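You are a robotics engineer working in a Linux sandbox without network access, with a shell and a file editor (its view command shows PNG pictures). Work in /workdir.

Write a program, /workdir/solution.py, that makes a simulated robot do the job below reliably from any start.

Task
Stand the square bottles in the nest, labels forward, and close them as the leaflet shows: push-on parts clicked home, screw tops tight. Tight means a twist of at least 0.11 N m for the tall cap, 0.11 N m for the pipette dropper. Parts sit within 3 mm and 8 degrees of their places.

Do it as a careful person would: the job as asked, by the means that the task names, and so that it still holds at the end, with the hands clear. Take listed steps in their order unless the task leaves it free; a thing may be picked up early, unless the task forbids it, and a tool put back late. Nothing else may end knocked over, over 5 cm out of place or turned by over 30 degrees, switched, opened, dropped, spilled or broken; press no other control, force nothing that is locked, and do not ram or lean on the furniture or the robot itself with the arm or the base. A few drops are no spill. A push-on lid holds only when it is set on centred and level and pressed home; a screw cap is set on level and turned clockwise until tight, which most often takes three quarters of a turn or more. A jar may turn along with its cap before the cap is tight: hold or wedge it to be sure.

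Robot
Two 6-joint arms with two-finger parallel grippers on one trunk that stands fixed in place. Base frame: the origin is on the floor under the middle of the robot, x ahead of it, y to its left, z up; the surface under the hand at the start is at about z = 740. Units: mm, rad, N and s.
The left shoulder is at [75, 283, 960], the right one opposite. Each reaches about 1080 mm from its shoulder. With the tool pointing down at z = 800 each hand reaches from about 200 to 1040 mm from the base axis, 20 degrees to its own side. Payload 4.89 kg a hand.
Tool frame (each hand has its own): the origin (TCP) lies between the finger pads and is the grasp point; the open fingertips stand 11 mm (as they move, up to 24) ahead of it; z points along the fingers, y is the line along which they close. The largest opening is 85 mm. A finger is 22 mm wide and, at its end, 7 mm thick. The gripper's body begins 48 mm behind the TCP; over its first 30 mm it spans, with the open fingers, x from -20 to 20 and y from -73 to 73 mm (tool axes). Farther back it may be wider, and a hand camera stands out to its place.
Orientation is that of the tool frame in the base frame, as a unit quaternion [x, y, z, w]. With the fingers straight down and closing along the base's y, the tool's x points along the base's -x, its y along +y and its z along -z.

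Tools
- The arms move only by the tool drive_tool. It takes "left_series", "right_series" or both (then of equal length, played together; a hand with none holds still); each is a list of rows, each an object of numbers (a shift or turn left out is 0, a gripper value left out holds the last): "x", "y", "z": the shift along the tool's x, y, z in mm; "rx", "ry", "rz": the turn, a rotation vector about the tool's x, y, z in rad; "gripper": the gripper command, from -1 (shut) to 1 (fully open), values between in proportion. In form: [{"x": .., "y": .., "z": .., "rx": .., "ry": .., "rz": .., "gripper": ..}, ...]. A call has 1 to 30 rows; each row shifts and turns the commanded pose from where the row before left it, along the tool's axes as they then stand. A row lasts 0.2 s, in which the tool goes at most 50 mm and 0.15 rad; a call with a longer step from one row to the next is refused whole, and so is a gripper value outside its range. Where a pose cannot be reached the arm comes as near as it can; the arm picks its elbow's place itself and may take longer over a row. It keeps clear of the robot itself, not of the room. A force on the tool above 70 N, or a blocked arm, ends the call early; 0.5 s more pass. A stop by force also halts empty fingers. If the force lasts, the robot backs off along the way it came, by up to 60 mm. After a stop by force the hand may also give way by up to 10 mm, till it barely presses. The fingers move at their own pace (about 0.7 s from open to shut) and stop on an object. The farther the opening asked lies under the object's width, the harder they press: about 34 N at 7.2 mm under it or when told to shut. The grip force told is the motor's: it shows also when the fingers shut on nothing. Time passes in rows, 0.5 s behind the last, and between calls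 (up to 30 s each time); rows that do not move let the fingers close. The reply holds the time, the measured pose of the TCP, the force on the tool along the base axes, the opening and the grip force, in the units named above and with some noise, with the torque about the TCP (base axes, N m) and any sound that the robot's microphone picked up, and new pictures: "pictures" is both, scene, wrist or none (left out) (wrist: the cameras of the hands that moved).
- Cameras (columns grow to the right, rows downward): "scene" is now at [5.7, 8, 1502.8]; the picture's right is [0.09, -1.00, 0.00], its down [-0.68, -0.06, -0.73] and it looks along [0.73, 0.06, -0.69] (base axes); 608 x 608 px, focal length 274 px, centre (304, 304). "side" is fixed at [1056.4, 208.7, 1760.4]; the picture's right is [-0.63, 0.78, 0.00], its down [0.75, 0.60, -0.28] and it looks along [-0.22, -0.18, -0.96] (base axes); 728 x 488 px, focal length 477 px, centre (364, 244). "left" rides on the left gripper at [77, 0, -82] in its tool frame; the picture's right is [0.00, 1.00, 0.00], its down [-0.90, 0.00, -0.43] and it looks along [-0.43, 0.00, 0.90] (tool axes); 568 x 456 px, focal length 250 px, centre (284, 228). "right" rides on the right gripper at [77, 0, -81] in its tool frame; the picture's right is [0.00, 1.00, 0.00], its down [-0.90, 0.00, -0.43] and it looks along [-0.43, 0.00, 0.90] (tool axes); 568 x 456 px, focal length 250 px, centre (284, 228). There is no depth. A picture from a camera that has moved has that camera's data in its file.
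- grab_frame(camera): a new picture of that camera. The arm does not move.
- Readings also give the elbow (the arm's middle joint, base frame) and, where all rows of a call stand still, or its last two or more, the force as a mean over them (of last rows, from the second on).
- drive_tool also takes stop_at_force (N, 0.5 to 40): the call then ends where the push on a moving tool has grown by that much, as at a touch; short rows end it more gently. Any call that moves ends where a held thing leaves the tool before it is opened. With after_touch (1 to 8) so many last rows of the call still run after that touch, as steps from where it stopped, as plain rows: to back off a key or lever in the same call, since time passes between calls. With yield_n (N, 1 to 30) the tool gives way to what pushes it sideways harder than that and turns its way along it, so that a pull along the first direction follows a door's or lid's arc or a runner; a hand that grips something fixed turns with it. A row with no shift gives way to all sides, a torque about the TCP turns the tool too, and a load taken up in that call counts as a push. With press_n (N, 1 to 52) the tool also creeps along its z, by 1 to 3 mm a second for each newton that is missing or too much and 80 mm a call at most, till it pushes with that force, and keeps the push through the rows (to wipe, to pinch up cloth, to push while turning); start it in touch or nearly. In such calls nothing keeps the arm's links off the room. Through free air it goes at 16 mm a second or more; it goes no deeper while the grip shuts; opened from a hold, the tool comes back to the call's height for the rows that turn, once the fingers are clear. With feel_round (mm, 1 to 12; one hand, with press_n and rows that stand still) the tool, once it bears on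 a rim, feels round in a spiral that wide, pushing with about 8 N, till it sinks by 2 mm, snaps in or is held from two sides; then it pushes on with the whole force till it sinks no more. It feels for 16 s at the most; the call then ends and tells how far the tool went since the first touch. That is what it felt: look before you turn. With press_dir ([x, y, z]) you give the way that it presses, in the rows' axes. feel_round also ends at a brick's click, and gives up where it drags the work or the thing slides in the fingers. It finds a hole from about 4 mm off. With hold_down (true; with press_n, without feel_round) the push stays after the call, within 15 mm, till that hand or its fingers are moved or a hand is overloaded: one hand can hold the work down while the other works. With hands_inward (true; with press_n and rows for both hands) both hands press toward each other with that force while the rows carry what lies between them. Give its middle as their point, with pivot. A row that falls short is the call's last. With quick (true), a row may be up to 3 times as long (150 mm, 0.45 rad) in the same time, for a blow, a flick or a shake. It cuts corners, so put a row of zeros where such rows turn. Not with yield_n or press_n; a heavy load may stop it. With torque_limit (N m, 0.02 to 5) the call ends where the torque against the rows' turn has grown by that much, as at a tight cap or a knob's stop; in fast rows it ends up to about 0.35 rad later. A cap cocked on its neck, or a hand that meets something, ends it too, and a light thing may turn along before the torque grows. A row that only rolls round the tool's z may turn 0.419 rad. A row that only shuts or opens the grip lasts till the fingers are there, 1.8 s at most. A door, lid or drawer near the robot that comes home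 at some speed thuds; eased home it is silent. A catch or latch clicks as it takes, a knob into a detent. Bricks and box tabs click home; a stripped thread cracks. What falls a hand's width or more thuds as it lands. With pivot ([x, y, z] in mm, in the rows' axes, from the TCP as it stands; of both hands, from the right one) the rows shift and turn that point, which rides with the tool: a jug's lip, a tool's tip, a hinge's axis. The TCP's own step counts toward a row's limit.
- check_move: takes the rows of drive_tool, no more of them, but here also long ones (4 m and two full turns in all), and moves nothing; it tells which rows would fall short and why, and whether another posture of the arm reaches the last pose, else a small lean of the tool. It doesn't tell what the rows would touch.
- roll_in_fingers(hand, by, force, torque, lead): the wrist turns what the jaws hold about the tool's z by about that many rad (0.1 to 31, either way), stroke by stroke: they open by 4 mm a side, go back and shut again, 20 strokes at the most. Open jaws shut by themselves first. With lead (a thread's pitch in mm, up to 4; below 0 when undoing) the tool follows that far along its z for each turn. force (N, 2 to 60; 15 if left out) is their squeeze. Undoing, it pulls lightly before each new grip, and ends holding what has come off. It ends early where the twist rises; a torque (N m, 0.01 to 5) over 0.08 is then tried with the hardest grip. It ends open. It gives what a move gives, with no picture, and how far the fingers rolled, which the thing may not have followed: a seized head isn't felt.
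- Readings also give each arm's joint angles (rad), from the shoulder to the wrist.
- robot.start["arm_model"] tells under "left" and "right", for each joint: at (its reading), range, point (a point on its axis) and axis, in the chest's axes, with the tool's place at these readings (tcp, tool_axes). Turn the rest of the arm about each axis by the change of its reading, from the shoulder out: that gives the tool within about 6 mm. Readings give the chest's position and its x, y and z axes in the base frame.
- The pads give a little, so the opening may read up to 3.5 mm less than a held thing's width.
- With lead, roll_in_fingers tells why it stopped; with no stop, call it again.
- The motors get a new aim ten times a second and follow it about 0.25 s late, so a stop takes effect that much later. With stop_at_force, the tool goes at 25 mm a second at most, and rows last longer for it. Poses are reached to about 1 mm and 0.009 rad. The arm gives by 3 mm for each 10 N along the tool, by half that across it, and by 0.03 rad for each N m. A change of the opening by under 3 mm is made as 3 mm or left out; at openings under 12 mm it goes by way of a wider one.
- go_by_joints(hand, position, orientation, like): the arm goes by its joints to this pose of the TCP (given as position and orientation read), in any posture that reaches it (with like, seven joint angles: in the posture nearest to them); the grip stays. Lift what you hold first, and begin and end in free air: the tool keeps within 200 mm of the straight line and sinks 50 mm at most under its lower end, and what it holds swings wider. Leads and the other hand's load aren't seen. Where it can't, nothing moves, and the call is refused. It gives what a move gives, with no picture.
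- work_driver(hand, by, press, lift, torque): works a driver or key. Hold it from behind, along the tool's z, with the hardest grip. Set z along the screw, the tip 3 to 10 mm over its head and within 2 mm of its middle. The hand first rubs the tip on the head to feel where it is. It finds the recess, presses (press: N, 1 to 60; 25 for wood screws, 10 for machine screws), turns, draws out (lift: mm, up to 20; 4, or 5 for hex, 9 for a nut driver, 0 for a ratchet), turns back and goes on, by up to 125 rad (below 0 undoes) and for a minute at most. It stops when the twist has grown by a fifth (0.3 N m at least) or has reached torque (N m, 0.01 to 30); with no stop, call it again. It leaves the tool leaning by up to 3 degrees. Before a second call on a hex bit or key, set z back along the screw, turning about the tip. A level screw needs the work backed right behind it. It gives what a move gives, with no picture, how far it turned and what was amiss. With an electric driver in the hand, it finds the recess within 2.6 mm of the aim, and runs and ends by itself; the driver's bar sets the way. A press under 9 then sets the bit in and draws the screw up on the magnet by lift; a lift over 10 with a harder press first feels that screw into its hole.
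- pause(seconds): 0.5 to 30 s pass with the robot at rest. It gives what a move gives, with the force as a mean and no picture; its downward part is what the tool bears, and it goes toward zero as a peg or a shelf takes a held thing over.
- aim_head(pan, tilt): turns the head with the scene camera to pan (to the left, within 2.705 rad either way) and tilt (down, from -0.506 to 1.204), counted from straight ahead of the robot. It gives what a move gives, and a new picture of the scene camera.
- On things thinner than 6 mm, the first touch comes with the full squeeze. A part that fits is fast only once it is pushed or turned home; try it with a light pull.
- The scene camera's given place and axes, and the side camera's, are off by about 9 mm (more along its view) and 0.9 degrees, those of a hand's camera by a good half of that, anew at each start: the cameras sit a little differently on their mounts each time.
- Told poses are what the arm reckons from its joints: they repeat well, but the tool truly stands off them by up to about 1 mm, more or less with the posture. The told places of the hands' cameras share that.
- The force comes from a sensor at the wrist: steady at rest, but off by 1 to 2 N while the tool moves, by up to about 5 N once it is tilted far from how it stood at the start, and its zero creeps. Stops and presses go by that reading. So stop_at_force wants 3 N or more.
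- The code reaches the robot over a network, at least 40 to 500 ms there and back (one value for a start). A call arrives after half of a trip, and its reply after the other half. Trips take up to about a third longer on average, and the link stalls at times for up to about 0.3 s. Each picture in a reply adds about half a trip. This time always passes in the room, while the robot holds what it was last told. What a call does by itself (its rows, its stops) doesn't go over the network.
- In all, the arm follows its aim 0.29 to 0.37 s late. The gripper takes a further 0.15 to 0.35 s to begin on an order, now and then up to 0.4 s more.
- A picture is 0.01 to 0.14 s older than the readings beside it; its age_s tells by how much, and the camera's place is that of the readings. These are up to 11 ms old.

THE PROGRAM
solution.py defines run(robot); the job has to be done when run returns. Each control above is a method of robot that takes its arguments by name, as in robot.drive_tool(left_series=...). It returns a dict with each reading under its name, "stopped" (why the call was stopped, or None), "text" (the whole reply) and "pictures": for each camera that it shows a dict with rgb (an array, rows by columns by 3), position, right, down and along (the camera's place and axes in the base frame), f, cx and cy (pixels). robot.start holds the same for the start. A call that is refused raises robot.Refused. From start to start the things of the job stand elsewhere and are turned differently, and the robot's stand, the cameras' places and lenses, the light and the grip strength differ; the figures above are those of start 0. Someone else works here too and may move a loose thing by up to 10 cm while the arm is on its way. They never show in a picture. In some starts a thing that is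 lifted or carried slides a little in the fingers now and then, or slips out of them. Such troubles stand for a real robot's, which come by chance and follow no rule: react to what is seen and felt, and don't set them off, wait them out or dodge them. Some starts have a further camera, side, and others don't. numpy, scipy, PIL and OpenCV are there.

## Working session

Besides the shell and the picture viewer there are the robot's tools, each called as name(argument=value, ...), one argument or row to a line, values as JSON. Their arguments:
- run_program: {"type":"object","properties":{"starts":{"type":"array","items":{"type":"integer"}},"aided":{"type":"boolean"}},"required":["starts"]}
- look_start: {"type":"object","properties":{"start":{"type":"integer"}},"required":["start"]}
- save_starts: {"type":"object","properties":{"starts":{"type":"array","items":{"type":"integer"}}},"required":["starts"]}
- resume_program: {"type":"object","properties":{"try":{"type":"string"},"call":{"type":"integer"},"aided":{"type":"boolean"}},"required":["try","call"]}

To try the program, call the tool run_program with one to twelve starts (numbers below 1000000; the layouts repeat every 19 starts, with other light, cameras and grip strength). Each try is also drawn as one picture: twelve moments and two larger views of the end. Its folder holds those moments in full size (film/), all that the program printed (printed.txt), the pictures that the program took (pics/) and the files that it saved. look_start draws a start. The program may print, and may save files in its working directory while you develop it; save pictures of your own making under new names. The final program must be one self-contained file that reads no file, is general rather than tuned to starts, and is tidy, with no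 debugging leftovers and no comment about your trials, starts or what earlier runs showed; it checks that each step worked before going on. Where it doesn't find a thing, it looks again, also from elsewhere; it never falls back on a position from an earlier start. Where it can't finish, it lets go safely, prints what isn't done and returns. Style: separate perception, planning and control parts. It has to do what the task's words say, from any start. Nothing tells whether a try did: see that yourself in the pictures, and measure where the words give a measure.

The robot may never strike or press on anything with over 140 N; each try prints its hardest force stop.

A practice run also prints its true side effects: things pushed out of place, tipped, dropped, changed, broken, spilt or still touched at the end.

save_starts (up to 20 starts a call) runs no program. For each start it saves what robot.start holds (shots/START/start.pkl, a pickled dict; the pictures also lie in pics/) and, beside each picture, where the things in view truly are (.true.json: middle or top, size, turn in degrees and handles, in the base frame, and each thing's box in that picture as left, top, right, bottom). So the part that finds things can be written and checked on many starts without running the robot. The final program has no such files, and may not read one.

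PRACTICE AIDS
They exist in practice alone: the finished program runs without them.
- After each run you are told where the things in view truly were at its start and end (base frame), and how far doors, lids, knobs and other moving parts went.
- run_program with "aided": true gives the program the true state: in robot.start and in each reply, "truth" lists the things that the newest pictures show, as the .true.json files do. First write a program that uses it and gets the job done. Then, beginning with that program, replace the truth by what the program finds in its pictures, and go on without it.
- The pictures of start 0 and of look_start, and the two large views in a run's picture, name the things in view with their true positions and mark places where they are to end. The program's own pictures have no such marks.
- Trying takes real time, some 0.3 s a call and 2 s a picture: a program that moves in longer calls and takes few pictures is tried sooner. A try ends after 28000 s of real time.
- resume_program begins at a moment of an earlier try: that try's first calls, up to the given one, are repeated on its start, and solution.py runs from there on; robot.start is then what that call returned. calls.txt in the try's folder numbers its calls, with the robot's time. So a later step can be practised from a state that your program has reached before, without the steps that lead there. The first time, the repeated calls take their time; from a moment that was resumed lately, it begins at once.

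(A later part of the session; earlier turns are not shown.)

```bash
cd /workdir && cat src/d2_grasps.py
```

```text
# ======================================================================================================
# Planning: grasps and transfers
# ======================================================================================================

STAND_OFF = 45.0
LEAFLET_OPENING = 28.0
GRASP = np.dtype([("pose", float, (4, 4)), ("width", float), ("opening", float), ("approach", float, 3),
                  ("cost", float)])


@dataclass
class Transfer:
    """A way to take a thing to a goal pose."""
    hand: str
    grasp: np.ndarray      # the tool's pose in the thing's frame
    width: float
    opening: float
    approach: np.ndarray   # where the tool comes from, in its own frame
    goal: np.ndarray
    cost: float
    final: bool = False


def levelled(name, pose):
    """A round thing's pose, turned about its own axis so that its x axis points up, or ahead if it stands."""
    if name in BOTTLES:
        return pose
    return frame(axes_from(pose[:3, 2], EX if abs(pose[2, 2]) > 0.9 else EZ), pose[:3, 3])


def aligned(name, pose, earlier):
    """A round thing's pose, turned about its own axis to agree with an earlier one."""
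    return pose if name in BOTTLES else frame(axes_from(pose[:3, 2], earlier[:3, 0]), pose[:3, 3])


def load_balls(name, grasp):
    """Small balls, in the tool frame, on a thing that is held."""
    points = carry(inverse(grasp), SHAPES[name].skin(50)[0])
    return points, np.full(len(points), 1.5)


def grasp_family(shape, rotations, width, band, cost):
    """Grasps at these orientations that put a stretch of the shape's axis between the pads; firmer ones cost less."""
    tip, span = fingertip(width), band[1] - band[0]
    i, side, across, depth = grid(range(len(rotations)), (0, 180), np.linspace(-8, 8, 7), [1.6, 3, 4.5, 6, 8, 11, 17])
    poses = (frame(rotations[i] @ spin(EZ, side), np.mean(band) * EZ)
             @ frame(at=np.stack([across, 0 * across, depth - tip], 1)))
    axis = carry(inverse(poses), np.linspace(*band, 15)[:, None] * EZ)
    margins = np.minimum(PAD_HALF_WIDTH - np.abs(axis[..., 0]), tip - axis[..., 2])
    hold = np.minimum(np.clip(margins / 6, 0, 1).mean(1) * max(span / 19, 1), 1)
    centres, radii = hand_balls(round(width))
    gaps = np.min([(s.distance(carry(poses, centres)) - radii + 1.3 * (radii < 5)).min(1) for s in shape.solids], 0)
    grasps = np.zeros(len(poses), GRASP)
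    grasps["pose"], grasps["width"] = poses, width
    grasps["cost"] = cost + 40 * (1 - hold) + 80 * (1 - hold) ** 2 + 0.3 * np.abs(across)
    return grasps[(hold > 0.2) & (gaps > 0)]


@lru_cache(maxsize=None)
def basic_grasps(name):
    """A thing's grasps but for turns about its axis: across it, across its corners and from end to end."""
    shape, band, spare = SHAPES[name], STEPS[name].band, STEPS[name].spare
    leaning = spin(EY, [0, 10, 20, 27, 35, 45, 55, 65, 78, 90, 102, 114, 126, 138, 150]) @ TOOL_DOWN
    families = [grasp_family(shape, leaning, 2 * shape.radius, band, 0)]
    if name in BOTTLES:
        families.append(grasp_family(shape, spin(EZ, 45) @ leaning[5:], 2.6 * shape.radius, band, 45))
    elif shape.height < FULL_OPENING - 15:
        families.append(grasp_family(shape, axes_from([-EX], EY), shape.height, 2 * [shape.height / 2], 20))
    if spare:
        families.append(grasp_family(shape, leaning[[0, 4, 7, 9]], spare[0], spare[1:], 80))
    return np.concatenate(families)


def varied(grasps, count):
    """The few cheapest grasps of each orientation."""
    grasps = grasps[np.argsort(grasps["cost"])]
    tally, keep = Counter(), []
    for rotation in grasps["pose"][:, :3, :3].round(2).reshape(-1, 9):
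        tally[tuple(rotation)] += 1
        keep.append(tally[tuple(rotation)] <= count)
    return grasps[keep]


def picks(name, pose, space_for, failed):
    """The grasps by which one hand can take a thing, each with the opening and the way to come in with."""
    basic, standing = basic_grasps(name), abs(pose[2, 2]) > 0.9
    turns = range(0, 360, 90) if name in BOTTLES else range(0, 360, 15) if standing else range(-54, 55, 9)
    grasps = np.tile(varied(basic, 8) if standing else basic, (len(turns), 1))
    grasps["pose"] = frame(spin(EZ, turns))[:, None] @ grasps["pose"]
    upward = pose[2, :3] @ grasps["pose"][..., :3, :3]
    grasps["cost"] += 45 * np.abs(upward[..., 1])
    grasps = grasps[(upward[..., 2] < -0.25) & (np.abs(upward[..., 1]) < 0.55)]
    for tool in failed:
        grasps["cost"] += np.clip(50 - 1.5 * distance_between(tool, pose @ grasps["pose"]), 0, None)
    found = [grasps[:0]]
    for width in np.unique(grasps["width"]):
        family = grasps[grasps["width"] == width]
        for slack, penalty in ((4, 20), (8, 7), (15, 0)):
            space, tools = space_for(width + slack), pose @ family["pose"]
            gaps = space.clearance(tools)
            family, tools, gaps = family[gaps > 0.1], tools[gaps > 0.1], gaps[gaps > 0.1]
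            chosen = family.copy()
            chosen["opening"] = width + slack
            chosen["cost"] += penalty + 8 * np.maximum(2.5 - gaps, 0)
            chosen["cost"] += 12 * space.arm.strain(space.arm.joints(tools)[0])
            chosen = varied(chosen, 10)
            chosen["cost"] += space.crowding(pose @ chosen["pose"])
            for swerve in (0, -25, 25, -55, 55):
                approach, tools = spin(EY, swerve) @ (-STAND_OFF * EZ), pose @ chosen["pose"]
                free = space.clearance_along(*(tools @ frame(at=k * approach) for k in (1, 0.6, 0.3, 0.12))) > 1
                chosen["approach"] = approach
                found.append(chosen[free])
                chosen = chosen[~free]
    return np.concatenate(found)


def transfers(name, pose, picks_by_hand, goals, goal_costs, space_for):
    """The ways in which either hand can take a thing to one of the goals, the best first."""
    found = []
    for hand, grasps in picks_by_hand.items():
        grasps = varied(grasps, max(2, 400 // len(goals)))[:40000 // len(goals)]
        if not len(grasps):
            continue
        i, j = grid(range(len(grasps)), range(len(goals)))
        arm, tools = space_for(hand, 0).arm, goals[j] @ grasps["pose"][i]
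        q, within = arm.joints(tools)
        roll = np.abs(q - arm.joints(pose @ grasps["pose"])[0][i])[:, 5]
        costs = (grasps["cost"][i] + goal_costs[j] + 12 * arm.strain(q) + 1.5 * roll
                 + 0.3 * angle_between(tools[:, :3, 2], -EZ)
                 + (0.02 if hand == "right" else -0.02) * (backed(tools, 250)[:, 1, 3] + pose[1, 3]))
        order = np.flatnonzero(within & (tools[:, 2, 2] < 0.05))
        order = order[np.argsort(costs[order])][:5000]
        for width in np.unique(grasps["width"]):
            k = order[grasps["width"][i[order]] == width]
            k = k[space_for(hand, width).clearance(tools[k]) > 0.1]
            k = k[space_for(hand, width + 8).clearance_along(
                shifted(tools[k], 2 * EZ), backed(tools[k], STAND_OFF), shifted(tools[k], 90 * EZ)) > 0.5][:400]
            costs[k] += space_for(hand, width).crowding(tools[k])
            found += [Transfer(hand, *grasps[i[n]].item()[:4], goals[j[n]], costs[n]) for n in k]
    return sorted(found, key=lambda transfer: transfer.cost)


def staging_poses(name, standing, roll, scene, space_for):
    """Poses just over open ground, standing or lying at a roll, from which a thing is easy to take; their costs."""
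    shape, points = SHAPES[name], work_area(scene, 20).reshape(-1, 3)
    points[:, 2] = scene.ground(points)
    even = np.all([scene.ground(points + 42 * way) == points[:, 2] for way in AROUND], 0)
    room = np.min([solid.distance(points + 5 * EZ) for solid in scene.screens(name)], 0)
    local = carry(inverse(scene.board), points)
    costs = (0.3 * np.clip(100 - room, 0, None) + 0.04 * np.abs(local[:, 0]) + 0.04 * np.abs(local[:, 1])
             + 0.1 * np.clip(length(points[:, :2]) - 820, 0, None) + np.where(even & (room > 45), 0, np.inf))
    if standing:
        postures, leans = frame(spin(EZ, np.arange(0, 360, 30))), (0,)
    else:
        height = 2.5 - (shape.quads @ roll[0, :3]).min()
        postures, leans = frame(axes_from(AROUND, EZ), height * EZ - shape.waist * AROUND), (30, 50)
    poses, pose_costs = [], []
    while len(poses) < 10 and np.isfinite(costs.min()):
        poses.append(shifted(postures, points[costs.argmin()]))
        pose_costs.append(costs.min())
        costs[length(points - points[costs.argmin()]) < 85] = np.inf
    poses, pose_costs = np.concatenate(poses), np.repeat(pose_costs, len(postures))
    lean, swing = grid(leans, (-25, 0, 25))
    next_grasps = backed(frame(spin(EX, swing * (lean > 0)) @ spin(EY, lean) @ TOOL_DOWN, shape.waist * EZ), 45)
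    ease = np.mean([np.any([space_for(hand, 45).clearance(poses @ grasp @ frame(spin(EZ, side))) > 6
                            for hand in HANDS for side in (0, 180)], 0) for grasp in next_grasps], 0)
    return poses @ roll, pose_costs + np.interp(ease, [0, 0.3, 1], [150, 35, 0])


def ways_into_seat(name, pose, picks_by_hand, scene, space_for):
    """Transfers into a thing's seat. A push-on part may be let go a little short of it."""
    turn, short = grid([0] if name in BOTTLES else range(0, 360, 15), (1, 3.5, 6) if STEPS[name].ledge else [0])
    across = {hand: grasps[np.abs(grasps["width"] - 2 * SHAPES[name].radius) < 3]
              for hand, grasps in picks_by_hand.items()}
    seats = scene.seat(name) @ frame(spin(EZ, turn), short[:, None] * EZ)
    return [replace(plan, final=True) for plan in transfers(name, pose, across, seats, short ** 2 / 2, space_for)]


def ways_to_ground(name, pose, picks_by_hand, scene, space_for, extra, to_beat=np.inf):
    """Transfers to open ground, at an extra cost. A bottle is stood up if it can be; all else is laid down."""
    rolls = range(0, 360, 90) if abs(pose[2, 2]) > 0.9 else [-np.degrees(np.arctan2(pose[2, 1], pose[2, 0]))]
    postures = [(False, roll, 60 * (name in BOTTLES)) for roll in rolls]
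    postures += [(True, 0, 0 if name in BOTTLES else 200)] * (name in MARKS)
    found = []
    for standing, roll, cost in sorted(postures, key=itemgetter(2)):
        if min([plan.cost for plan in found] + [to_beat]) > extra + cost:
            goals, costs = staging_poses(name, standing, frame(spin(EZ, roll)), scene, space_for)
            found += transfers(name, pose, picks_by_hand, goals, costs + extra + cost, space_for)
    return sorted(found, key=lambda plan: plan.cost)


def plan_transfers(name, pose, scene, space_for, may_seat, detour_cost, failed=()):
    """Transfers of a loose thing, the best first: into its seat, or else to where it can be taken better.

    Grasps near the tool poses that have failed before cost more.
    """
    by_hand = {hand: picks(name, pose, partial(space_for, hand), failed) for hand in HANDS}
    found = ways_into_seat(name, pose, by_hand, scene, space_for) if may_seat else []
    found += ways_to_ground(name, pose, by_hand, scene, space_for, detour_cost, found[0].cost if found else np.inf)
    return sorted(found, key=lambda plan: plan.cost)


def poses_from_above(point, space, all_round):
    """Upright tool poses at a point, the best first, with their costs. The wrist may have to turn all round."""
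    tools = frame(spin(EZ, np.arange(0, 360, 15)) @ TOOL_DOWN, point)
    q, gaps = space.arm.joints(tools)[0], space.clearance_along(tools, backed(tools, STAND_OFF))
    costs = 2 * np.abs(q[:, 5]) + 12 * space.arm.strain(q) + np.clip(12 - gaps, 0, None) - 3 * q[:, 2]
    costs += space.crowding(tools)
    if all_round:
        costs += 5 * np.clip(5 - gaps[np.isfinite(gaps)].min(initial=5), 0, None)
    return [(tools[i], costs[i]) for i in np.argsort(costs) if gaps[i] > 0]


def leaflet_balls(grasp):
    """Balls, in the tool frame, on the rims of the leaflet's plates; those far from the fingers allow for sag."""
    corners = np.array([(1, 1, 0), (1, -1, 0), (-1, -1, 0), (-1, 1, 0)])
    rim = np.linspace(corners, np.roll(corners, 1, 0), 14, endpoint=False).reshape(-1, 3)
    points = np.vstack([carry(inverse(grasp) @ plate.pose, rim * plate.half) for plate in LEAFLET.solids[:2]])
    return points, 8 + 0.05 * length(points)


def plan_lift(leaflet, hand, space_for):
    """Ways for a hand with its wrist turned over, from a pinch on the leaflet's near edge up and to its own side."""
    edge = -np.sign(leaflet[0, 1]) * EY
    along, swing, roll = grid(LEAFLET_BALANCE + np.arange(-40, 41, 20), range(-30, 31, 5), (0, 180))
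    rotations = spin(EZ, swing) @ axes_from(-edge, EX) @ spin(EZ, roll)
    grasps = backed(frame(rotations, np.outer(along, EX) + 190 * edge - EZ), 8)
    tools, space = leaflet @ grasps, space_for(hand, LEAFLET_OPENING)
    arm = space.arm = space.arm.with_wrist(-1)
    costs = np.abs(swing) + np.abs(along - LEAFLET_BALANCE) / 2 + 20 * arm.strain(arm.joints(tools)[0])
    order = np.argsort(costs + space.crowding(tools))
    for i in order[space.clearance_along(tools[order], backed(tools[order], 70)) > 2][:30]:
        space = space_for(hand, 4, ["leaflet"], leaflet_balls(grasps[i]))
        space.arm, up = arm, arm.way(tools[i], shifted(tools[i], 90 * EZ))
        aside = shifted(tools[i], (0, 620 if hand == "left" else -620, 170))
        ways = arm.joints(up)[1].all() and space.clearance(aside)[0] > 5 and space.path(up[-1], aside)
        if ways:
            return [up] + ways
    return None
```

```bash
cd /workdir && cat src/e_control.py
```

```text
# ======================================================================================================
# Control: the robot's calls
# ======================================================================================================

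class Trouble(Exception):
    """A step did not go as planned."""


class Rig:
    """The robot's arms, grippers and cameras, worked by poses in the base frame."""

    ROW_LIMIT = 30
    GIVE = 0.5  # how far the aim lies beyond a tool that presses, for each newton

    def __init__(self, robot):
        self.robot, self.reply, self.clicks = robot, robot.start, 0
        self.arms = {hand: Arm(hand, robot.start) for hand in HANDS}
        self.lenses = {hand: Lens(CAMERA_MOUNT) for hand in HANDS}
        self._aims = {hand: self._told(hand) for hand in HANDS}

    def _call(self, control, **arguments):
        try:
            reply = getattr(self.robot, control)(**arguments)
        except self.robot.Refused as refusal:
            raise Trouble(f"the robot refused: {refusal}") from refusal
        self.clicks += any(sound in str(reply.get("heard")) for sound in ("snap", "click"))
        return reply

    def _told(self, hand):
        return frame(Rotation.from_quat(self.reply[hand + "_orientation"]).as_matrix(), self.reply[hand + "_position"])

    def _reckon(self, hand, slack=0.0):
        """Sets a hand's aim to where it stands, as far as the two differ by more than the arm's usual error."""
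        told, aim = self._told(hand), self._aims[hand]
        rotation = (told if length(turn_between(told, aim)) > 0.018 else aim)[:3, :3]
        self._aims[hand] = frame(rotation, (told if length((told - aim)[:3, 3]) > slack else aim)[:3, 3])

    def pose(self, hand):
        return shifted(self._told(hand), self.lenses[hand].bias)

    def aim(self, hand):
        """The pose that the hand was last told to take."""
        return shifted(self._aims[hand], self.lenses[hand].bias)

    def opening(self, hand):
        return self.reply[hand + "_grip_width"]

    def posture(self, hand):
        return np.delete(self.reply[hand + "_joint angles"], 2)

    def balls(self, hand, later=()):
        """Balls that cover an arm and its hand as they stand, and as they will at some later tool poses."""
        tools = np.array([self.pose(hand), *later])
        q = self.arms[hand].joints(tools)[0]
        q[0] = self.posture(hand)
        (links, link_radii), (centres, radii) = self.arms[hand].balls(q), hand_balls(round(self.opening(hand)))
        return (np.concatenate([links, carry(tools, centres[::-3])], 1).reshape(-1, 3),
                np.tile(np.concatenate([link_radii, radii[::-3] + 8]), len(tools)))

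    def view(self, hand):
        """A new picture from a hand that is at rest."""
        picture = self._call("grab_frame", camera=hand)["pictures"][hand]
        carrier = frame(picture_pose(picture)[:3, :3] @ CAMERA_MOUNT[:3, :3].T, self._told(hand)[:3, 3])
        other = inverse(self.pose(hand)) @ self.pose(OTHER[hand])
        screens = hand_solids(self.opening(hand)) + [s.placed(other) for s in hand_solids(self.opening(OTHER[hand]))]
        return View(picture, carrier, self.lenses[hand], screens)

    def head_view(self, aim=None):
        """The head's picture from the start, or a new one at a pan and a tilt."""
        reply = self._call("aim_head", pan=aim[0], tilt=aim[1]) if aim else self.robot.start
        picture = reply["pictures"]["scene"]
        view = View(picture, np.eye(4), Lens(picture_pose(picture)))
        view.lens.cast = colour_cast([view])
        return view

    def grip(self, hand, opening):
        """Drives the fingers to an opening, by way of a wider one if it is near; tells the one that they reached."""
        change = abs(opening - self.opening(hand))
        if change > 1:
            openings = [opening + 7, opening] if change < 3.5 else [opening]
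            rows = [{"gripper": float(np.clip(2 * value / FULL_OPENING - 1, -1, 1))} for value in openings]
            self.reply = self._call("drive_tool", **{hand + "_series": rows + [{}]})
        return self.opening(hand)

    def drive(self, hand, poses, **options):
        """One call that takes the hand through the poses, a row for each; tells why it stopped, if it did."""
        poses = shifted(np.array(poses), -np.asarray(self.lenses[hand].bias))
        steps = inverse(np.concatenate([[self._aims[hand]], poses[:-1]])) @ poses
        values = np.hstack([steps[:, :3, 3].round(4), Rotation.from_matrix(steps[:, :3, :3]).as_rotvec().round(6)])
        rows = [dict(zip(("x", "y", "z", "rx", "ry", "rz"), map(float, row))) for row in values]
        self.reply = self._call("drive_tool", **{hand + "_series": rows}, **options)
        self._aims[hand] = poses[-1]
        stopped = self.reply["stopped"]
        if stopped:
            self._reckon(hand)
        if "leant on" in self.reply["text"] or stopped and not options and "left the tool" not in stopped:
            self.arms[hand].barred.append(self.posture(hand))
        return stopped

    def turn_wrist_over(self, hand, goal):
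        """Goes by the joints to a pose, with the wrist in its other posture."""
        arm, aim = self.arms[hand].with_wrist(-self.arms[hand].flip), shifted(goal, -self.lenses[hand].bias)
        self.reply = self._call("go_by_joints", hand=hand, position=aim[:3, 3].tolist(),
                                orientation=Rotation.from_matrix(aim[:3, :3]).as_quat().tolist(),
                                like=np.insert(arm.joints(aim)[0], 2, 0).tolist())
        self.arms[hand], self._aims[hand] = arm.with_wrist(np.sign(self.posture(hand)[4])), aim
        self._reckon(hand, 3.5)
        if self.arms[hand].flip != arm.flip:
            raise Trouble("the wrist did not turn over")

    def follow(self, hand, ways, pace=1.0):
        """Runs along straight ways, easing in and out of each, and comes to rest."""
        poses = []
        for way in ways:
            shift, turn = length(np.diff(way[:, :3, 3], axis=0)).max(), length(turn_between(way[:-1], way[1:])).max()
            count = int((len(way) - 1) * max(shift / 30, turn / 0.092) / pace) + 3
            s = np.arange(1, count + 1) / count
            for place in (3 * s ** 2 - 2 * s ** 3) * (len(way) - 1):
                i = min(int(place), len(way) - 2)
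                poses.append(blend(way[i], way[i + 1], [place - i])[0])
            poses.append(way[-1])
        poses += [poses[-1]]
        for i in range(0, len(poses), self.ROW_LIMIT):
            if self.drive(hand, poses[i:i + self.ROW_LIMIT]):
                raise Trouble(self.reply["stopped"])
        self._reckon(hand, 3.5)

    def line(self, hand, goal, pace=0.5):
        self.follow(hand, [blend(self.aim(hand), goal, [0, 1])], pace)

    def withdraw(self, hand, goal):
        """Goes straight to a pose, going on if the hand stops where it comes free of a thing."""
        try:
            self.line(hand, goal)
        except Trouble:
            self.line(hand, goal)

    def settle(self, hand, goal, within=0.4):
        """Takes out what the arm has fallen short of a pose by."""
        for _ in range(2):
            error = inverse(self.pose(hand)) @ goal
            if distance_between(error, np.eye(4)) > 14:
                raise Trouble("the arm did not get there")
            if length(error[:3, 3]) > within:
                self.drive(hand, 3 * [self.aim(hand) @ error])

    def feel(self, hand, shift, force, row=3.0):
        """Moves by a shift till the push on the tool has grown by a force; tells whether it did."""
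        count = min(int(length(shift) / row) + 1, self.ROW_LIMIT - 1)
        shares = np.minimum(np.arange(1, count + 2) / count, 1)
        return bool(self.drive(hand, shifted(self.aim(hand), shares[:, None] * shift), stop_at_force=force))

    def press(self, hand, force):
        """Pushes along the fingers with a force, which stays on till the hand moves."""
        self.drive(hand, 12 * [self.aim(hand)], press_n=force)
        self._reckon(hand)
        self._aims[hand] = backed(self._aims[hand], -self.GIVE * self.reply[hand + "_ft_force"][2])

    def feel_round(self, hand):
        """Slides a held thing that bears on a rim round in a spiral till it sinks."""
        aim = self.aim(hand)
        self.drive(hand, 5 * [aim], press_n=5, feel_round=4, press_dir=(-aim[2, :3]).tolist())
        self._reckon(hand)

    def screw(self, hand, by, squeeze, torque):
        """Turns what is between the fingers along its thread; tells how far, and whether the torque was reached."""
        self.reply = self._call("roll_in_fingers", hand=hand, by=by, force=squeeze, torque=torque,
                                lead=float(np.copysign(THREAD_PITCH, by)))
        self._aims[hand] = self._aims[hand] @ frame(axes_from(EZ, self._told(hand)[:3, 0] @ self._aims[hand][:3, :3]))
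        self._reckon(hand)
        return self.reply["fingers rolled"], "torque asked" in str(self.reply["stopped"])


class Mover:
    """Moves the hands along paths that keep clear of the scene and of each other."""

    def __init__(self, rig, scene):
        self.rig, self.scene = rig, scene
        self.headroom = 0.0  # kept over the whole table while things on it are not yet found
        self.daring = 0.0    # how far into soft clutter the hand may go where there is no other way
        self.busy = None     # a hand that has to stay where it is

    def space(self, hand, opening=None, without=(), load=None, alone=False):
        solids = self.scene.obstacles("clutter", *without) + [s.grown(-self.daring) for s in self.scene.clutter]
        if self.headroom:
            solids.append(Solid.between((-420, -700, 0), (420, 500, self.headroom)).placed(self.scene.board))
        return Space(self.rig.arms[hand], solids, self.rig.opening(hand) if opening is None else opening, load,
                     None if alone else self.rig.balls(OTHER[hand]), 10 - self.daring / 3)

    def go(self, hand, goal, space=None, pace=1.0):
        """Takes a hand to a goal, or a little way back if it meets something; tells whether there was a path."""
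        if hand == self.busy:
            return False
        if distance_between(self.rig.aim(hand), goal) < 1:
            return True
        ways = (space or self.space(hand)).path(self.rig.aim(hand), goal)
        trace("go", hand, ways)
        if not ways:
            return False
        touches = len(self.rig.arms[hand].barred)
        try:
            self.rig.follow(hand, ways, pace)
        except Trouble:
            if len(self.rig.arms[hand].barred) > touches:
                poses = np.concatenate(ways)
                self.rig.line(hand, poses[max(distance_between(self.rig.pose(hand), poses).argmin() - 5, 0)])
            raise
        return True

    def reach(self, hand, goal, load=None, pace=1.0):
        """Takes a hand to a goal, with the other one making room if need be."""
        space = self.space(hand, load=load)
        if space.clearance(goal)[0] < 0 or not self.go(hand, goal, space, pace):
            self.park(OTHER[hand])
            if not self.go(hand, goal, self.space(hand, load=load), pace):
                raise Trouble("there is no free path")

    def park(self, hand):
        """Takes a hand up and out to its own side."""
        side = 1 if hand == "left" else -1
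        goal = frame(spin(EZ, -60 * side) @ TOOL_DOWN, (560, 520 * side, TABLE_HEIGHT + 380))
        for _ in range(3):
            if hand == self.busy or distance_between(self.rig.aim(hand), goal) < 20 or self.go(hand, goal):
                return
            self.rig.feel(hand, 20 * (EZ - self.rig.aim(hand)[:3, 2]), 8, 5)
        raise Trouble("the arm has no way out")

    def set_wrist(self, hand, flip):
        """Brings a wrist into one of its two postures, high over the table, where the two lie close together."""
        arm, side = self.rig.arms[hand], 1 if hand == "left" else -1
        if arm.flip != flip:
            fingers = heading(-side * (90 + 22 * np.array([arm.flip, flip])))
            before, after = backed(frame(axes_from(fingers, EZ), (540, 286 * side, TABLE_HEIGHT + 400)), -arm.tool)
            self.reach(hand, before)
            self.rig.turn_wrist_over(hand, after)
```

```bash
cd /workdir && cat src/f1_observer.py src/f3_leaflet.py
```

```text
# ======================================================================================================
# Control: looking around
# ======================================================================================================

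# Views for the right hand, mirrored for the left: the spot in the board's frame, then the camera's distance, its
# bearing and lean from the spot, and the turn of the fingers' line.
HIGH_VIEWS = [((-20, -190), 420, 0, 0, 80), ((-170, -100), 430, -40, 25, 145)]
LOW_VIEWS = [((20, -20), 260, -30, 25, 150), ((130, -60), 270, -90, 10, 90), ((20, 0), 260, 180, 22, 0),
             ((-60, -200), 270, 60, 20, -70), ((130, -300), 280, 180, 5, 0), ((-70, -300), 280, 0, 10, 140)]
OUTER_VIEWS = [((20, -60), 200, 0, 35, 180), ((240, -90), 260, 180, 25, 0), ((220, -380), 280, 150, 20, -30),
               ((20, -170), 220, -90, 30, 90), ((-200, -380), 280, 30, 10, 180), ((-150, -90), 230, 0, 25, 180)]
SURE = 0.26


@dataclass
class Sighting:
    pose: np.ndarray
    oriented: bool  # whether its marks have shown which way round the thing is
    views: list


class Observer:
    """Moves the cameras about, finds the things in their pictures and keeps the scene up to date."""

    def __init__(self, mover):
        self.mover, self.rig, self.scene = mover, mover.rig, mover.scene
        self.overviews, self.leads = [], {}

    def look(self, hand, spot, distances, directions, cost_of, without=(), space=None):
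        """A view of a spot from the pose that costs least, as far as one is within reach; else None."""
        space, eyes = space or self.mover.space(hand), spot + distances[0] * directions
        directions = directions[~np.any([solid.blocks(eyes, spot) for solid in self.scene.screens(*without)], 0)]
        if not len(directions):
            return None
        poses, toward = view_poses(spot, distances, directions)
        q, within = space.arm.joints(poses)
        poses, toward, q = poses[within], toward[within], q[within]
        costs = (cost_of(poses, toward) + 15 * space.arm.strain(q) + 0.1 * angle_between(poses[:, :3, 2], -EZ)
                 + 0.3 * length((poses @ CAMERA_MOUNT)[:, :3, 3] - spot)
                 + 4 * length(q - space.arm.joints(self.rig.aim(hand))[0]))
        free = (pose for chunk in np.array_split(np.argsort(costs), len(costs) // 300 + 1)
                for pose in poses[chunk][space.clearance(poses[chunk]) > 14][::12])
        if any(self.mover.go(hand, pose, space) for pose in itertools.islice(free, 3)):
            return self.rig.view(hand)
        return None

    def another_view(self, hand, name, pose, views, bearing=np.zeros(3)):
        """A close view of a thing from as new a side as can be, or from about a given bearing."""
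        shape = SHAPES[name]
        spot = shape.middle(pose) if pose[2, 2] < 0.9 or name in BOTTLES else carry(pose, 0.8 * shape.height * EZ)

        def cost_of(_, toward):
            apart = np.min([angle_between(toward, view.eye - spot) for view in views], 0, initial=65)
            return np.abs(angle_between(toward, EZ) - 42) / 2 - 1.5 * apart - 200 * (toward @ bearing).clip(None, 0.7)

        return self.look(hand, spot, np.array([150, 190, 240]) + 0.6 * shape.height, dome([12, 26, 40, 52, 64]),
                         cost_of, [name, STEPS[name].base, *STEPS[name].after, "clutter"])

    def tour(self, hand, stops, headroom):
        """Views from a list of stops, keeping some headroom over the whole table."""
        side, views = 1 if hand == "right" else -1, []
        self.mover.headroom = headroom
        try:
            for (x, y), distance, bearing, lean, turn in stops:
                wanted, fingers = spin(EZ, side * bearing) @ spin(EY, lean) @ EZ, heading(90 + side * turn)

                def cost_of(poses, toward):
                    return angle_between(toward, wanted) + 0.5 * angle_between(poses[:, :3, 1], fingers)

                views.append(self.look(hand, carry(self.scene.board, (x, side * y, 60)), [distance - 50, distance + 10],
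                                       dome([0, 12, 24, 36, 48]), cost_of, [*STEPS, "leaflet", "clutter"]))
            self.mover.park(hand)
        finally:
            self.mover.headroom = 0.0
        return [view for view in views if view]

    def survey(self):
        """Finds the board, the leaflet and the loose things, and calibrates the hands' cameras on the board."""
        rig, scene, views, boards = self.rig, self.scene, {}, {}
        for hand in HANDS:
            rig.line(hand, shifted(rig.aim(hand), max(1, TABLE_HEIGHT + 350 - rig.aim(hand)[2, 3]) * EZ), 1)
            views[hand] = [rig.view(hand)]
            rig.lenses[hand].cast = colour_cast(views[hand])
        for head in (None, (0.0, 0.85), (0.4, 0.75), (-0.4, 0.75)):
            board, score = find_board([rig.head_view(head), *views["left"], *views["right"]])
            trace("board", board[:3, 3], score)
            if score > 0.1:
                scene.board = board
                break
        else:
            raise Trouble("the board is not to be seen")
        for hand in HANDS:
            views[hand] += self.tour(hand, HIGH_VIEWS, 270)
            rig.lenses[hand].cast = colour_cast(views[hand])
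            scene.board = calibrate(views[hand], scene.board, [], (14, 10, 6, 3))
        leaflet, support = find_leaflet(views["left"] + views["right"], scene)
        scene.leaflet = leaflet if support > 0.3 else None
        cover = [] if scene.leaflet is None else [solid.placed(leaflet) for solid in LEAFLET.solids]
        for hand in HANDS:
            views[hand] += self.tour(hand, LOW_VIEWS, 98)
            boards[hand] = calibrate(views[hand], scene.board, cover, (6, 3, 2, 2))
        middle = blend(boards["left"], boards["right"], [0.5])[0]
        scene.board = frame(axes_from(EZ, middle[:3, 0]), middle[:3, 3])
        for hand in HANDS:
            rig.lenses[hand].bias = scene.board[:3, 3] - boards[hand][:3, 3]
        trace("survey", scene.board[:3, 3], rig.lenses["left"].bias, "leaflet", leaflet[:3, 3], support)
        self.take_stock(views["left"][1:] + views["right"][1:], STEPS)

    def take_stock(self, views, names):
        """Notes where the views of the whole table suggest that the named things are."""
        self.overviews = views
        self.scene.clutter = find_clutter(views, self.scene)
        for name in names:
            self.scene.poses.pop(name, None)
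        for name in (*BOTTLES, "dust cap", "pipette dropper", "pour spout", "tall cap", "drip insert"):
            if name in names:
                found = search(views, name, self.scene)
                trace("leads", name, found)
                self.leads[name] = [pose for pose, score in found if score > 0.12][:3]
                if self.leads[name]:
                    self.scene.poses[name] = self.leads[name].pop(0)

    def locate(self, name, loose):
        """Finds a loose thing: where it was last seen, where else it seemed to be, or by going over the table."""
        for stops in (None, LOW_VIEWS, OUTER_VIEWS):
            if stops:
                for hand in HANDS:
                    self.mover.park(hand)
                self.take_stock([view for hand in HANDS for view in self.tour(hand, stops, 98)], loose)
            leads = ([self.scene.poses[name]] if name in self.scene.poses else []) + self.leads.pop(name, [])
            for lead in leads:
                sighting = self.inspect(name, lead)
                if sighting:
                    self.scene.poses[name] = sighting.pose
                    return sighting
        self.scene.poses.pop(name, None)
        return None

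    def inspect(self, name, pose):
        """Looks closely at a loose thing that should be about a pose; None if it is not there."""
        shape, views, earlier, sighting = SHAPES[name], [], pose, None
        hands = list(HANDS if pose[1, 3] > 0 else HANDS[::-1])
        self.scene.poses[name] = pose
        while hands and len(views) < (6 if sighting else 4):
            self.mover.park(OTHER[hands[0]])
            view = self.another_view(hands[0], name, pose, views)
            if view is None:
                hands.pop(0)
                continue
            views.append(view)
            best, score = (search(views[-3:], name, self.scene, shape.middle(pose), 130) + [(pose, 0)])[0]
            trace("seen", name, [view], best, score, pose)
            if score > 0.5 * SURE:
                pose = self.scene.poses[name] = best
            elif len(views) > 1:
                break
            if len(nearest_views(views[-3:], shape.middle(pose), [], 2)) > 1 and score > SURE:
                unmoved = name in BOTTLES and length(shape.middle(pose) - shape.middle(earlier)) < 6
                turned = right_way_round(views + int(unmoved) * self.overviews, name, pose, self.scene.screens(name))
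                sighting = Sighting(levelled(name, pose if turned is None else turned), turned is not None, views[-3:])
                if sighting.oriented or name in BOTTLES and pose[2, 2] < 0.9:
                    break
        return sighting

    def recheck(self, name, hand, sighting):
        """The pose of a thing as the hand that is about to take it sees it; None if it is no longer there."""
        shape, pose, view, solids = SHAPES[name], sighting.pose, self.rig.view(hand), self.scene.screens(name)
        seen, _ = fit_pose(sighting.views + [view, view], shape, pose, resting_spreads(pose), (4, 2), solids)
        support = fit_pose([view], shape, seen, 6 * [0.1], (2,), solids)[1]
        moved, better = fit_pose([view], shape, pose, [5, 5, 0.05, 0.2, 0.2, 10], (10, 6, 3, 2), solids)
        if better > support + 0.25:
            seen, support = moved, better - 0.15
        trace("pre", name, [view], seen, support, pose)
        return aligned(name, seen, pose) if support > 0.25 else None

    def measure_held(self, name, hand, grasp, base=None, later=()):
        """Looks, with both hands' cameras, how a thing sits in the fingers; gives the grasp that this makes.

        With a base (a shape and its pose), the thing is measured against that. The hand that looks on keeps clear
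        of the tool poses that the other one is to take later.
        """
        rig, shape, solids = self.rig, SHAPES[name], self.scene.screens()
        tool = rig.pose(hand)
        pose, directions = tool @ inverse(grasp), dome([35, 50, 62, 74, 84])
        spot, points = shape.middle(pose), carry(pose, shape.skin(40)[0])
        cover = solids + [solid.placed(tool) for solid in hand_solids(rig.opening(hand))]
        eyes, points = np.repeat(spot + 200 * directions, len(points), 0), np.tile(points, (len(directions), 1))
        covered = np.any([solid.blocks(points, eyes) for solid in cover], 0).reshape(len(directions), -1).mean(1)

        def cost_of(_, toward):
            return 120 * covered[(toward @ directions.T).argmax(1)] - 70 * np.abs(toward @ tool[:3, 1]).clip(0, 0.75)

        space = self.mover.space(OTHER[hand])
        space.solids += [solid.placed(pose).grown(10) for solid in shape.solids]
        space.other_balls = rig.balls(hand, later)
        other = self.look(OTHER[hand], spot, np.array([135, 175, 230]) + 0.6 * shape.height, directions[covered < 0.7],
                          cost_of, space=space)
        views = [view for view in (other, rig.view(hand)) if view]
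        if base:
            views = [anchored(view, *base, [s.placed(pose).grown(2) for s in shape.solids]) for view in views]
        tool = rig.pose(hand)
        seen, support = fit_held(views, shape, tool, tool @ inverse(grasp), solids)
        trace("held", name, views, seen, support, pose)
        if support < 0.25:
            raise Trouble("it cannot be made out in the fingers")
        return inverse(aligned(name, seen, pose)) @ tool

    def measure_seated(self, name):
        """Looks at a thing that should be in or over its seat; None if it is not there."""
        shape, seat, solids = SHAPES[name], self.scene.seat(name), self.scene.screens(name)
        top = carry(seat, 0.8 * shape.height * EZ)
        hands = sorted(HANDS, key=lambda hand: -length(self.rig.pose(hand)[:3, 3] - top))
        near = [hand for hand in hands if length((self.rig.pose(hand) @ CAMERA_MOUNT)[:3, 3] - top) < 300]
        views = nearest_views([self.rig.view(hand) for hand in near], top, self.scene.screens(*STEPS), 2)
        for hand in (hands[0], *hands):
            if len(views) < 2 or angle_between(views[-1].eye - top, views[-2].eye - top) < 30:
                views += filter(None, [self.another_view(hand, name, seat, views)])
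        if not views:
            raise Trouble("its seat cannot be seen")
        pose, support = max((fit_pose(views, shape, shifted(seat, (STEPS[name].rest + rise) * EZ), [2, 2, 3, 4, 4, 4],
                                      (5, 3, 2), solids) for rise in (0, -3, 5, 11, 20)), key=SECOND)
        trace("seated", name, views, pose, support, seat)
        if support < 0.33:
            return None
        if name not in BOTTLES:
            return Sighting(levelled(name, pose), True, views)
        turned = right_way_round(views, name, pose, solids)
        if turned is None:
            views += filter(None, [self.another_view(hands[0], name, pose, [], seat[:3, 0])])
            turned = right_way_round(views, name, pose, solids)
        return Sighting(pose if turned is None else turned, True, views)
class LeafletLifter:
    """Holds a leaflet that lies over the work aside, and puts it back as it lay."""

    def __init__(self, mover):
        self.mover, self.rig, self.scene = mover, mover.rig, mover.scene
        self.home, self.ways = self.scene.leaflet, None
        self.hand = "right" if self.home[1, 3] > 0 else "left"

    def take(self):
        rig, mover, scene, hand = self.rig, self.mover, self.scene, self.hand
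        mover.park(OTHER[hand])
        self.ways = plan_lift(self.home, hand, mover.space)
        if self.ways is None:
            raise Trouble("the leaflet is out of the fingers' reach")
        tool = self.ways[0][0]
        trace("lift", (inverse(self.home) @ tool)[:3].ravel())
        rig.grip(hand, LEAFLET_OPENING)
        mover.set_wrist(hand, -1)
        mover.reach(hand, backed(tool, 70))
        if rig.feel(hand, 70 * tool[:3, 2], 6):
            raise Trouble("the fingers met the leaflet's edge")
        trace("around", hand, rig.reply[hand + "_torque"])
        rig.grip(hand, 0)
        trace("pinched", hand, rig.reply[hand + "_torque"])
        scene.leaflet, scene.leaflet_home = None, self.home
        rig.follow(hand, self.ways[:1], 0.15)
        trace("lifted", hand, rig.reply[hand + "_torque"])
        rig.follow(hand, self.ways[1:], 0.4)
        trace("aside", hand, rig.reply[hand + "_torque"])
        scene.leaflet, mover.busy = rig.aim(hand) @ inverse(tool) @ self.home, hand

    def put_back(self):
        rig, mover, scene, hand = self.rig, self.mover, self.scene, self.hand
        tool = self.ways[0][0]
        if mover.busy:
            mover.busy = None
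            rig.follow(hand, [way[::-1] for way in self.ways[:0:-1]], 0.4)
            rig.feel(hand, (tool - rig.aim(hand))[:3, 3], 20)
            trace("back", hand, (rig.pose(hand) - tool)[:3, 3], rig.reply[hand + "_torque"])
        scene.leaflet, scene.leaflet_home = self.home, None
        rig.grip(hand, LEAFLET_OPENING + 10)
        rig.withdraw(hand, backed(rig.aim(hand), 70))
        mover.set_wrist(hand, 1)
        mover.park(hand)
```

```bash
cd /workdir && cat src/f2_handler.py src/g_job.py; cat dev/x10.py
```

```text
# ======================================================================================================
# Control: handling things
# ======================================================================================================

@dataclass
class Hold:
    """A thing in a hand."""
    name: str
    hand: str
    grasp: np.ndarray
    width: float
    origin: np.ndarray  # the tool's pose when it was taken


class Handler:
    """Takes things, puts them down, sets them in and fastens them."""

    def __init__(self, observer):
        self.observer, self.mover, self.rig, self.scene = observer, observer.mover, observer.rig, observer.scene
        self.hold = None

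    def space_for(self, name):
        return partial(self.mover.space, without=[name], alone=True)

    def pick(self, name, plan, sighting):
        """Takes a loose thing and lifts it."""
        rig, hand, pose, waist = self.rig, plan.hand, sighting.pose, SHAPES[name].waist * EZ
        self.mover.park(OTHER[hand])
        rig.grip(hand, plan.opening)
        self.mover.reach(hand, pose @ plan.grasp @ frame(at=plan.approach))
        seen = self.observer.recheck(name, hand, sighting)
        if seen is None:
            raise Trouble("it is no longer where it was")
        turn = spin(EZ, np.degrees(pose[2, :3] @ turn_between(pose, seen)))
        tool = turned_about(pose @ plan.grasp, carry(pose, waist), turn)
        tool = shifted(tool, (carry(seen, waist) - carry(pose, waist)) * [1, 1, 0])
        way_in = -tool[:3, :3] @ plan.approach
        rig.settle(hand, shifted(tool, -way_in), 0.7)
        try:
            self._close_in(plan, tool, way_in)
        except Trouble:
            rig.grip(hand, plan.opening)
            rig.line(hand, shifted(tool, -way_in))
            raise
        self.hold = Hold(name, hand, inverse(seen) @ rig.pose(hand), rig.opening(hand), rig.pose(hand))
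        lift = (STEPS[name].entry + 8) * EZ if self.scene.in_seat(name) else 6 * EZ - 0.2 * way_in
        del self.scene.poses[name]
        rig.line(hand, shifted(rig.aim(hand), lift))

    def _close_in(self, plan, tool, way_in):
        rig, hand = self.rig, plan.hand
        if rig.feel(hand, way_in, 6):
            trace("met", hand, (rig.pose(hand) - tool)[:3, 3])
            if length((rig.pose(hand) - tool)[:3, 3]) > 4:
                raise Trouble("the fingers met something on the way in")
            rig.line(hand, shifted(rig.aim(hand), 0.5 * EZ))
        width = rig.grip(hand, 0)
        trace("shut", hand, (rig.pose(hand) - tool)[:3, 3])
        if not plan.width - 5 < width < plan.width + 2.5:
            raise Trouble("the fingers did not close on it")

    def _carry_to(self, goal):
        """Takes the held thing to a pose."""
        hold = self.hold
        self.mover.reach(hold.hand, goal @ hold.grasp, load_balls(hold.name, hold.grasp), 0.75)
        if self.rig.opening(hold.hand) < 3:
            raise Trouble("it slipped out of the fingers")

    def _measure(self, base=None, later=()):
        """Measures the grasp anew; tells how far it has changed."""
        hold, before = self.hold, self.hold.grasp
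        hold.grasp = self.observer.measure_held(hold.name, hold.hand, before, base, later)
        return distance_between(before, hold.grasp)

    def _replan(self, planner, goal, *arguments):
        """Of the goals that a planner finds for the thing as it is now held, the one that is most like the given."""
        hold, width = self.hold, self.rig.opening(self.hold.hand)
        held = {hold.hand: np.array([(hold.grasp, width, width, np.zeros(3), 0)], GRASP)}
        pose = hold.origin @ inverse(hold.grasp)
        plans = planner(hold.name, pose, held, self.scene, self.space_for(hold.name), *arguments)
        if not plans:
            raise Trouble("it sits askew in the fingers")
        return min(plans, key=lambda plan: plan.cost + 0.5 * distance_between(goal, plan.goal)).goal

    def _let_go(self, pose):
        hold, self.hold = self.hold, None
        self.scene.poses[hold.name] = pose
        self.rig.grip(hold.hand, self.rig.opening(hold.hand) + 9)
        self.rig.withdraw(hold.hand, backed(self.rig.aim(hold.hand), STAND_OFF))

    def set_down(self, goal):
        """Puts the held thing down on open ground."""
        rig, hold = self.rig, self.hold
        self._carry_to(shifted(goal, 24 * EZ))
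        if goal[2, 2] > 0.9:
            if self._measure(later=[goal @ hold.grasp, backed(goal @ hold.grasp, STAND_OFF)]) > 5:
                goal = self._replan(ways_to_ground, goal, 0)
            self._carry_to(shifted(goal, 24 * EZ))
        rig.feel(hold.hand, -19 * EZ, 4) or rig.feel(hold.hand, -10 * EZ, 3, 0.8)
        trace("down", hold.hand, (rig.pose(hold.hand) @ inverse(hold.grasp) - goal)[:3, 3])
        self._let_go(goal)

    def set_in(self, goal):
        """Lowers the held thing into its seat and lets it go there."""
        rig, hold, step = self.rig, self.hold, STEPS[self.hold.name]
        base = (NEST, self.scene.nest) if step.base == "nest" else (SHAPES[step.base], self.scene.poses[step.base])
        place = self.scene.seat(hold.name)[:3, 3]
        for _ in range(5):
            seat = frame(goal[:3, :3], place)
            self._carry_to(shifted(seat, (step.entry + 16) * EZ))
            change = self._measure(base, [goal @ hold.grasp, backed(goal @ hold.grasp, STAND_OFF)])
            if change > 7 or self.space_for(hold.name)(hold.hand).clearance(seat @ hold.grasp)[0] < -4:
                goal = self._replan(ways_into_seat, goal)
                continue
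            above = shifted(seat, (step.entry + 6) * EZ) @ hold.grasp
            rig.line(hold.hand, above)
            rig.settle(hold.hand, above)
            if self._lower_into(seat):
                return self._let_go(shifted(seat, step.rest * EZ))
            rig.line(hold.hand, shifted(above, 8 * EZ))
        raise Trouble("it does not go in")

    def _lower_into(self, seat):
        """Lowers the held thing till it bears, feeling round if that is on a rim; tells whether it is in."""
        rig, hold, step = self.rig, self.hold, STEPS[self.hold.name]

        def is_in():
            trace("in", hold.hand, (rig.pose(hold.hand) @ inverse(hold.grasp) - seat)[:3, 3])
            return (rig.pose(hold.hand) @ inverse(hold.grasp) - seat)[2, 3] < min(step.entry - 3, 9)

        rig.feel(hold.hand, -(step.entry + 10) * EZ, 4.5, 1.4)
        if is_in():
            return True
        rig.feel_round(hold.hand)
        return is_in()

    def free_hand(self):
        """After trouble: puts down what is held, or notes where it may have fallen."""
        if self.hold is None:
            return
        rig, hold = self.rig, self.hold
        pose = rig.pose(hold.hand) @ inverse(hold.grasp)
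        try:
            if rig.opening(hold.hand) > 3:
                self.set_down(self._replan(ways_to_ground, pose, 0))
        except Trouble as trouble:
            trace("trouble", trouble)
            if self.hold and rig.opening(hold.hand) > 3:
                self.mover.reach(hold.hand, shifted(hold.origin, 60 * EZ), load_balls(hold.name, hold.grasp))
                rig.feel(hold.hand, -60 * EZ, 4)
                self._let_go(rig.pose(hold.hand) @ inverse(hold.grasp))
        if self.hold:
            self.scene.note_fall(hold.name, rig.pose(hold.hand)[:3, 3])
            self.hold = None

    def _come_from_above(self, name, height, opening, all_round=False):
        """Takes the better hand to a stand-off over a thing; gives it and the tool pose with the tips at a height."""
        point = carry(self.scene.poses[name], height * EZ)
        options = [((hand, tool), cost) for hand in HANDS
                   for tool, cost in poses_from_above(point, self.space_for(name)(hand, opening), all_round)]
        if not options:
            raise Trouble("it is out of reach from above")
        hand, tool = min(options, key=SECOND)[0]
        self.mover.park(OTHER[hand])
        self.mover.reach(hand, backed(tool, STAND_OFF))
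        self.rig.grip(hand, opening)
        self.rig.settle(hand, backed(tool, STAND_OFF), 0.7)
        return hand, tool

    def press_home(self, name, clicks_before):
        """Presses a push-on part down with the fingertips; tells whether it has clicked."""
        rig, (height, opening) = self.rig, STEPS[name].ledge
        hand, tool = self._come_from_above(name, height + fingertip(opening), opening)
        try:
            touched = rig.feel(hand, -(STAND_OFF + 5) * EZ, 4, 2.5)
            trace("touch", hand, (rig.pose(hand) - tool)[:3, 3])
            if not touched or (rig.pose(hand) - tool)[2, 3] > 5:
                raise Trouble("the fingertips did not meet it where they should")
            for force in (24, 38, 52):
                rig.press(hand, force)
                trace("press", hand, (rig.pose(hand) - tool)[:3, 3])
                if rig.clicks > clicks_before:
                    return True
            return False
        finally:
            rig.withdraw(hand, backed(tool, STAND_OFF + 10))

    def screw_tight(self, name):
        """Turns a screw top till it is tight; tells whether it took about as many turns as a thread has."""
        rig, width, total = self.rig, 2 * SHAPES[name].radius, 0.0
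        hand, tool = self._come_from_above(name, STEPS[name].band[1] - 17 + fingertip(width), width + 12, True)
        try:
            if rig.feel(hand, -STAND_OFF * EZ, 5) and (rig.pose(hand) - tool)[2, 3] > 4:
                raise Trouble("the fingers met something on the way in")
            for _ in range(2):
                rolled, tight = rig.screw(hand, 11.0, 15, TIGHTENING_TORQUE)
                trace("screw", hand, (rig.pose(hand) - tool)[:3, 3])
                total += rolled
                if tight:
                    return total > 4
                rig.line(hand, frame(rig.aim(hand)[:3, :3], tool[:3, 3]))
            raise Trouble("it does not get tight")
        finally:
            rig.grip(hand, max(rig.opening(hand), width + 8))
            rig.withdraw(hand, shifted(rig.aim(hand), (STAND_OFF + 10) * EZ))

    def unscrew(self, name):
        """Takes a screw top off its thread and leaves it resting on the neck."""
        rig, width = self.rig, 2 * SHAPES[name].radius
        hand, tool = self._come_from_above(name, STEPS[name].band[1] - 17 + fingertip(width), width + 12, True)
        try:
            rig.feel(hand, -STAND_OFF * EZ, 5)
            rig.screw(hand, -11.0, 40, 1.0)
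            rig.feel(hand, -8 * EZ, 3, 1)
        finally:
            rig.grip(hand, width + 12)
            rig.withdraw(hand, shifted(rig.aim(hand), (STAND_OFF + 10) * EZ))
# ======================================================================================================
# The job
# ======================================================================================================

class Job:
    """Takes the steps in their order, checks each and tries it again if need be."""

    ATTEMPTS = 11

    def __init__(self, robot):
        self.rig, self.scene = Rig(robot), Scene()
        self.mover = Mover(self.rig, self.scene)
        self.observer = Observer(self.mover)
        self.handler = Handler(self.observer)
        self.open_steps = dict.fromkeys(STEPS, "it was not begun")

    def work(self):
        try:
            self.observer.survey()
            for name in (*BOTTLES, *STEPS, *STEPS):
                step = STEPS[name]
                if name in self.open_steps and not self.open_steps.keys() & {step.base, *step.after}:
                    self.take_step(name)
        except Trouble as trouble:
            print(f"Gave up: {trouble}.")
        finally:
            self.clear_hands()
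        for name, reason in self.open_steps.items():
            print(f"Not done: the {name}; {reason}.")
        if not self.open_steps:
            print("All three bottles stand in the nest and are closed.")

    def take_step(self, name):
        """Moves a thing, by way of open ground if need be, till it is seen to sit right in its seat and is fast."""
        tried_grasps, detours, clicks = [], 0, self.rig.clicks
        for _ in range(self.ATTEMPTS):
            trace("begin", name)
            self.mover.daring = 0
            try:
                if self.scene.in_seat(name):
                    sighting = self.secure(name, clicks)
                    if sighting is None:
                        del self.open_steps[name]
                        return
                else:
                    sighting = self.observer.locate(name, self.open_steps)
                    if sighting is None:
                        self.open_steps[name] = "it was not found"
                        return
                self.open_steps[name] = "it does not sit right"
                plan = self.plan(name, sighting, detours, tried_grasps)
                trace("plan", name, plan)
                tried_grasps.append(sighting.pose @ plan.grasp)
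                self.handler.pick(name, plan, sighting)
                clicks = self.rig.clicks
                if plan.final:
                    self.handler.set_in(plan.goal)
                else:
                    self.handler.set_down(plan.goal)
                    detours += 1
            except Trouble as trouble:
                trace("trouble", trouble)
                self.open_steps[name] = str(trouble)
                self.handler.free_hand()

    def plan(self, name, sighting, detours, tried_grasps):
        """The best transfer of a thing; the hand goes into soft clutter only as far as it has to."""
        for daring in (0, 8, 16, 30):
            self.mover.daring = daring
            plans = plan_transfers(name, sighting.pose, self.scene, self.handler.space_for(name), sighting.oriented,
                                   35 * 3 ** detours, tried_grasps)
            if plans:
                return plans[0]
        raise Trouble("it is out of the fingers' reach")

    def secure(self, name, clicks_before):
        """Checks a thing in its seat and fastens it. Gives None if all is well, else how it is seen to sit."""
        step, handler = STEPS[name], self.handler
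        amiss = self.check_seat(name, step.rest + 4)
        if amiss or not step.fastening:
            return amiss
        fast = handler.press_home(name, clicks_before) if step.fastening == "push" else handler.screw_tight(name)
        if not fast:
            amiss = self.check_seat(name, 2.5)
            if amiss and step.fastening == "screw":
                handler.unscrew(name)
        if not amiss:
            self.scene.poses[name][2, 3] = self.scene.seat(name)[2, 3]
        return amiss

    def check_seat(self, name, height):
        """Looks at a thing in its seat. Gives None if it sits right and no higher than given, else how it sits."""
        sighting, seat, top = self.observer.measure_seated(name), self.scene.seat(name), SHAPES[name].height * EZ
        if sighting is None:
            self.scene.note_fall(name, seat[:3, 3])
            raise Trouble("it did not stay in its seat")
        off = carry(sighting.pose, top) - carry(seat, top)
        turn = np.degrees(length(turn_between(seat, aligned(name, sighting.pose, seat))))
        if length(off[:2]) > 4 or off[2] > height or turn > 8:
            self.scene.poses[name] = sighting.pose
            return sighting
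        self.scene.poses[name] = shifted(seat, off * [1, 1, 0] + STEPS[name].rest * EZ)
        return None

    def clear_hands(self):
        """Lets go of anything that is held and takes both hands away from the work."""
        if self.scene.board is None:
            return
        for action in (self.handler.free_hand, *(partial(self.mover.park, hand) for hand in HANDS)):
            try:
                action()
            except Trouble as trouble:
                print(f"The hands are not clear: {trouble}.")


def run(robot):
    Job(robot).work()
_trace=trace
def peek():
    r=JOB[0].rig.robot;r.aim_head(pan=0.0,tilt=0.75);t=r.T['closure trial leaflet'];log('  leaflet',t['centre'],t['yaw'],t['tilt'],'tool',JOB[0].rig.pose('right')[:3,3])
def trace(tag,*a):
    _trace(tag,*a)
    if tag in ('around','pinched','lifted','aside','back'): peek()
def run(robot):
    job=Job(Spy(robot));JOB.append(job);job.observer.survey();save(job);L=LeafletLifter(job.mover);L.take()
    for i in range(3):
        job.rig.robot.pause(seconds=30);job.rig.robot.pause(seconds=30);peek()
    L.put_back();peek()
```

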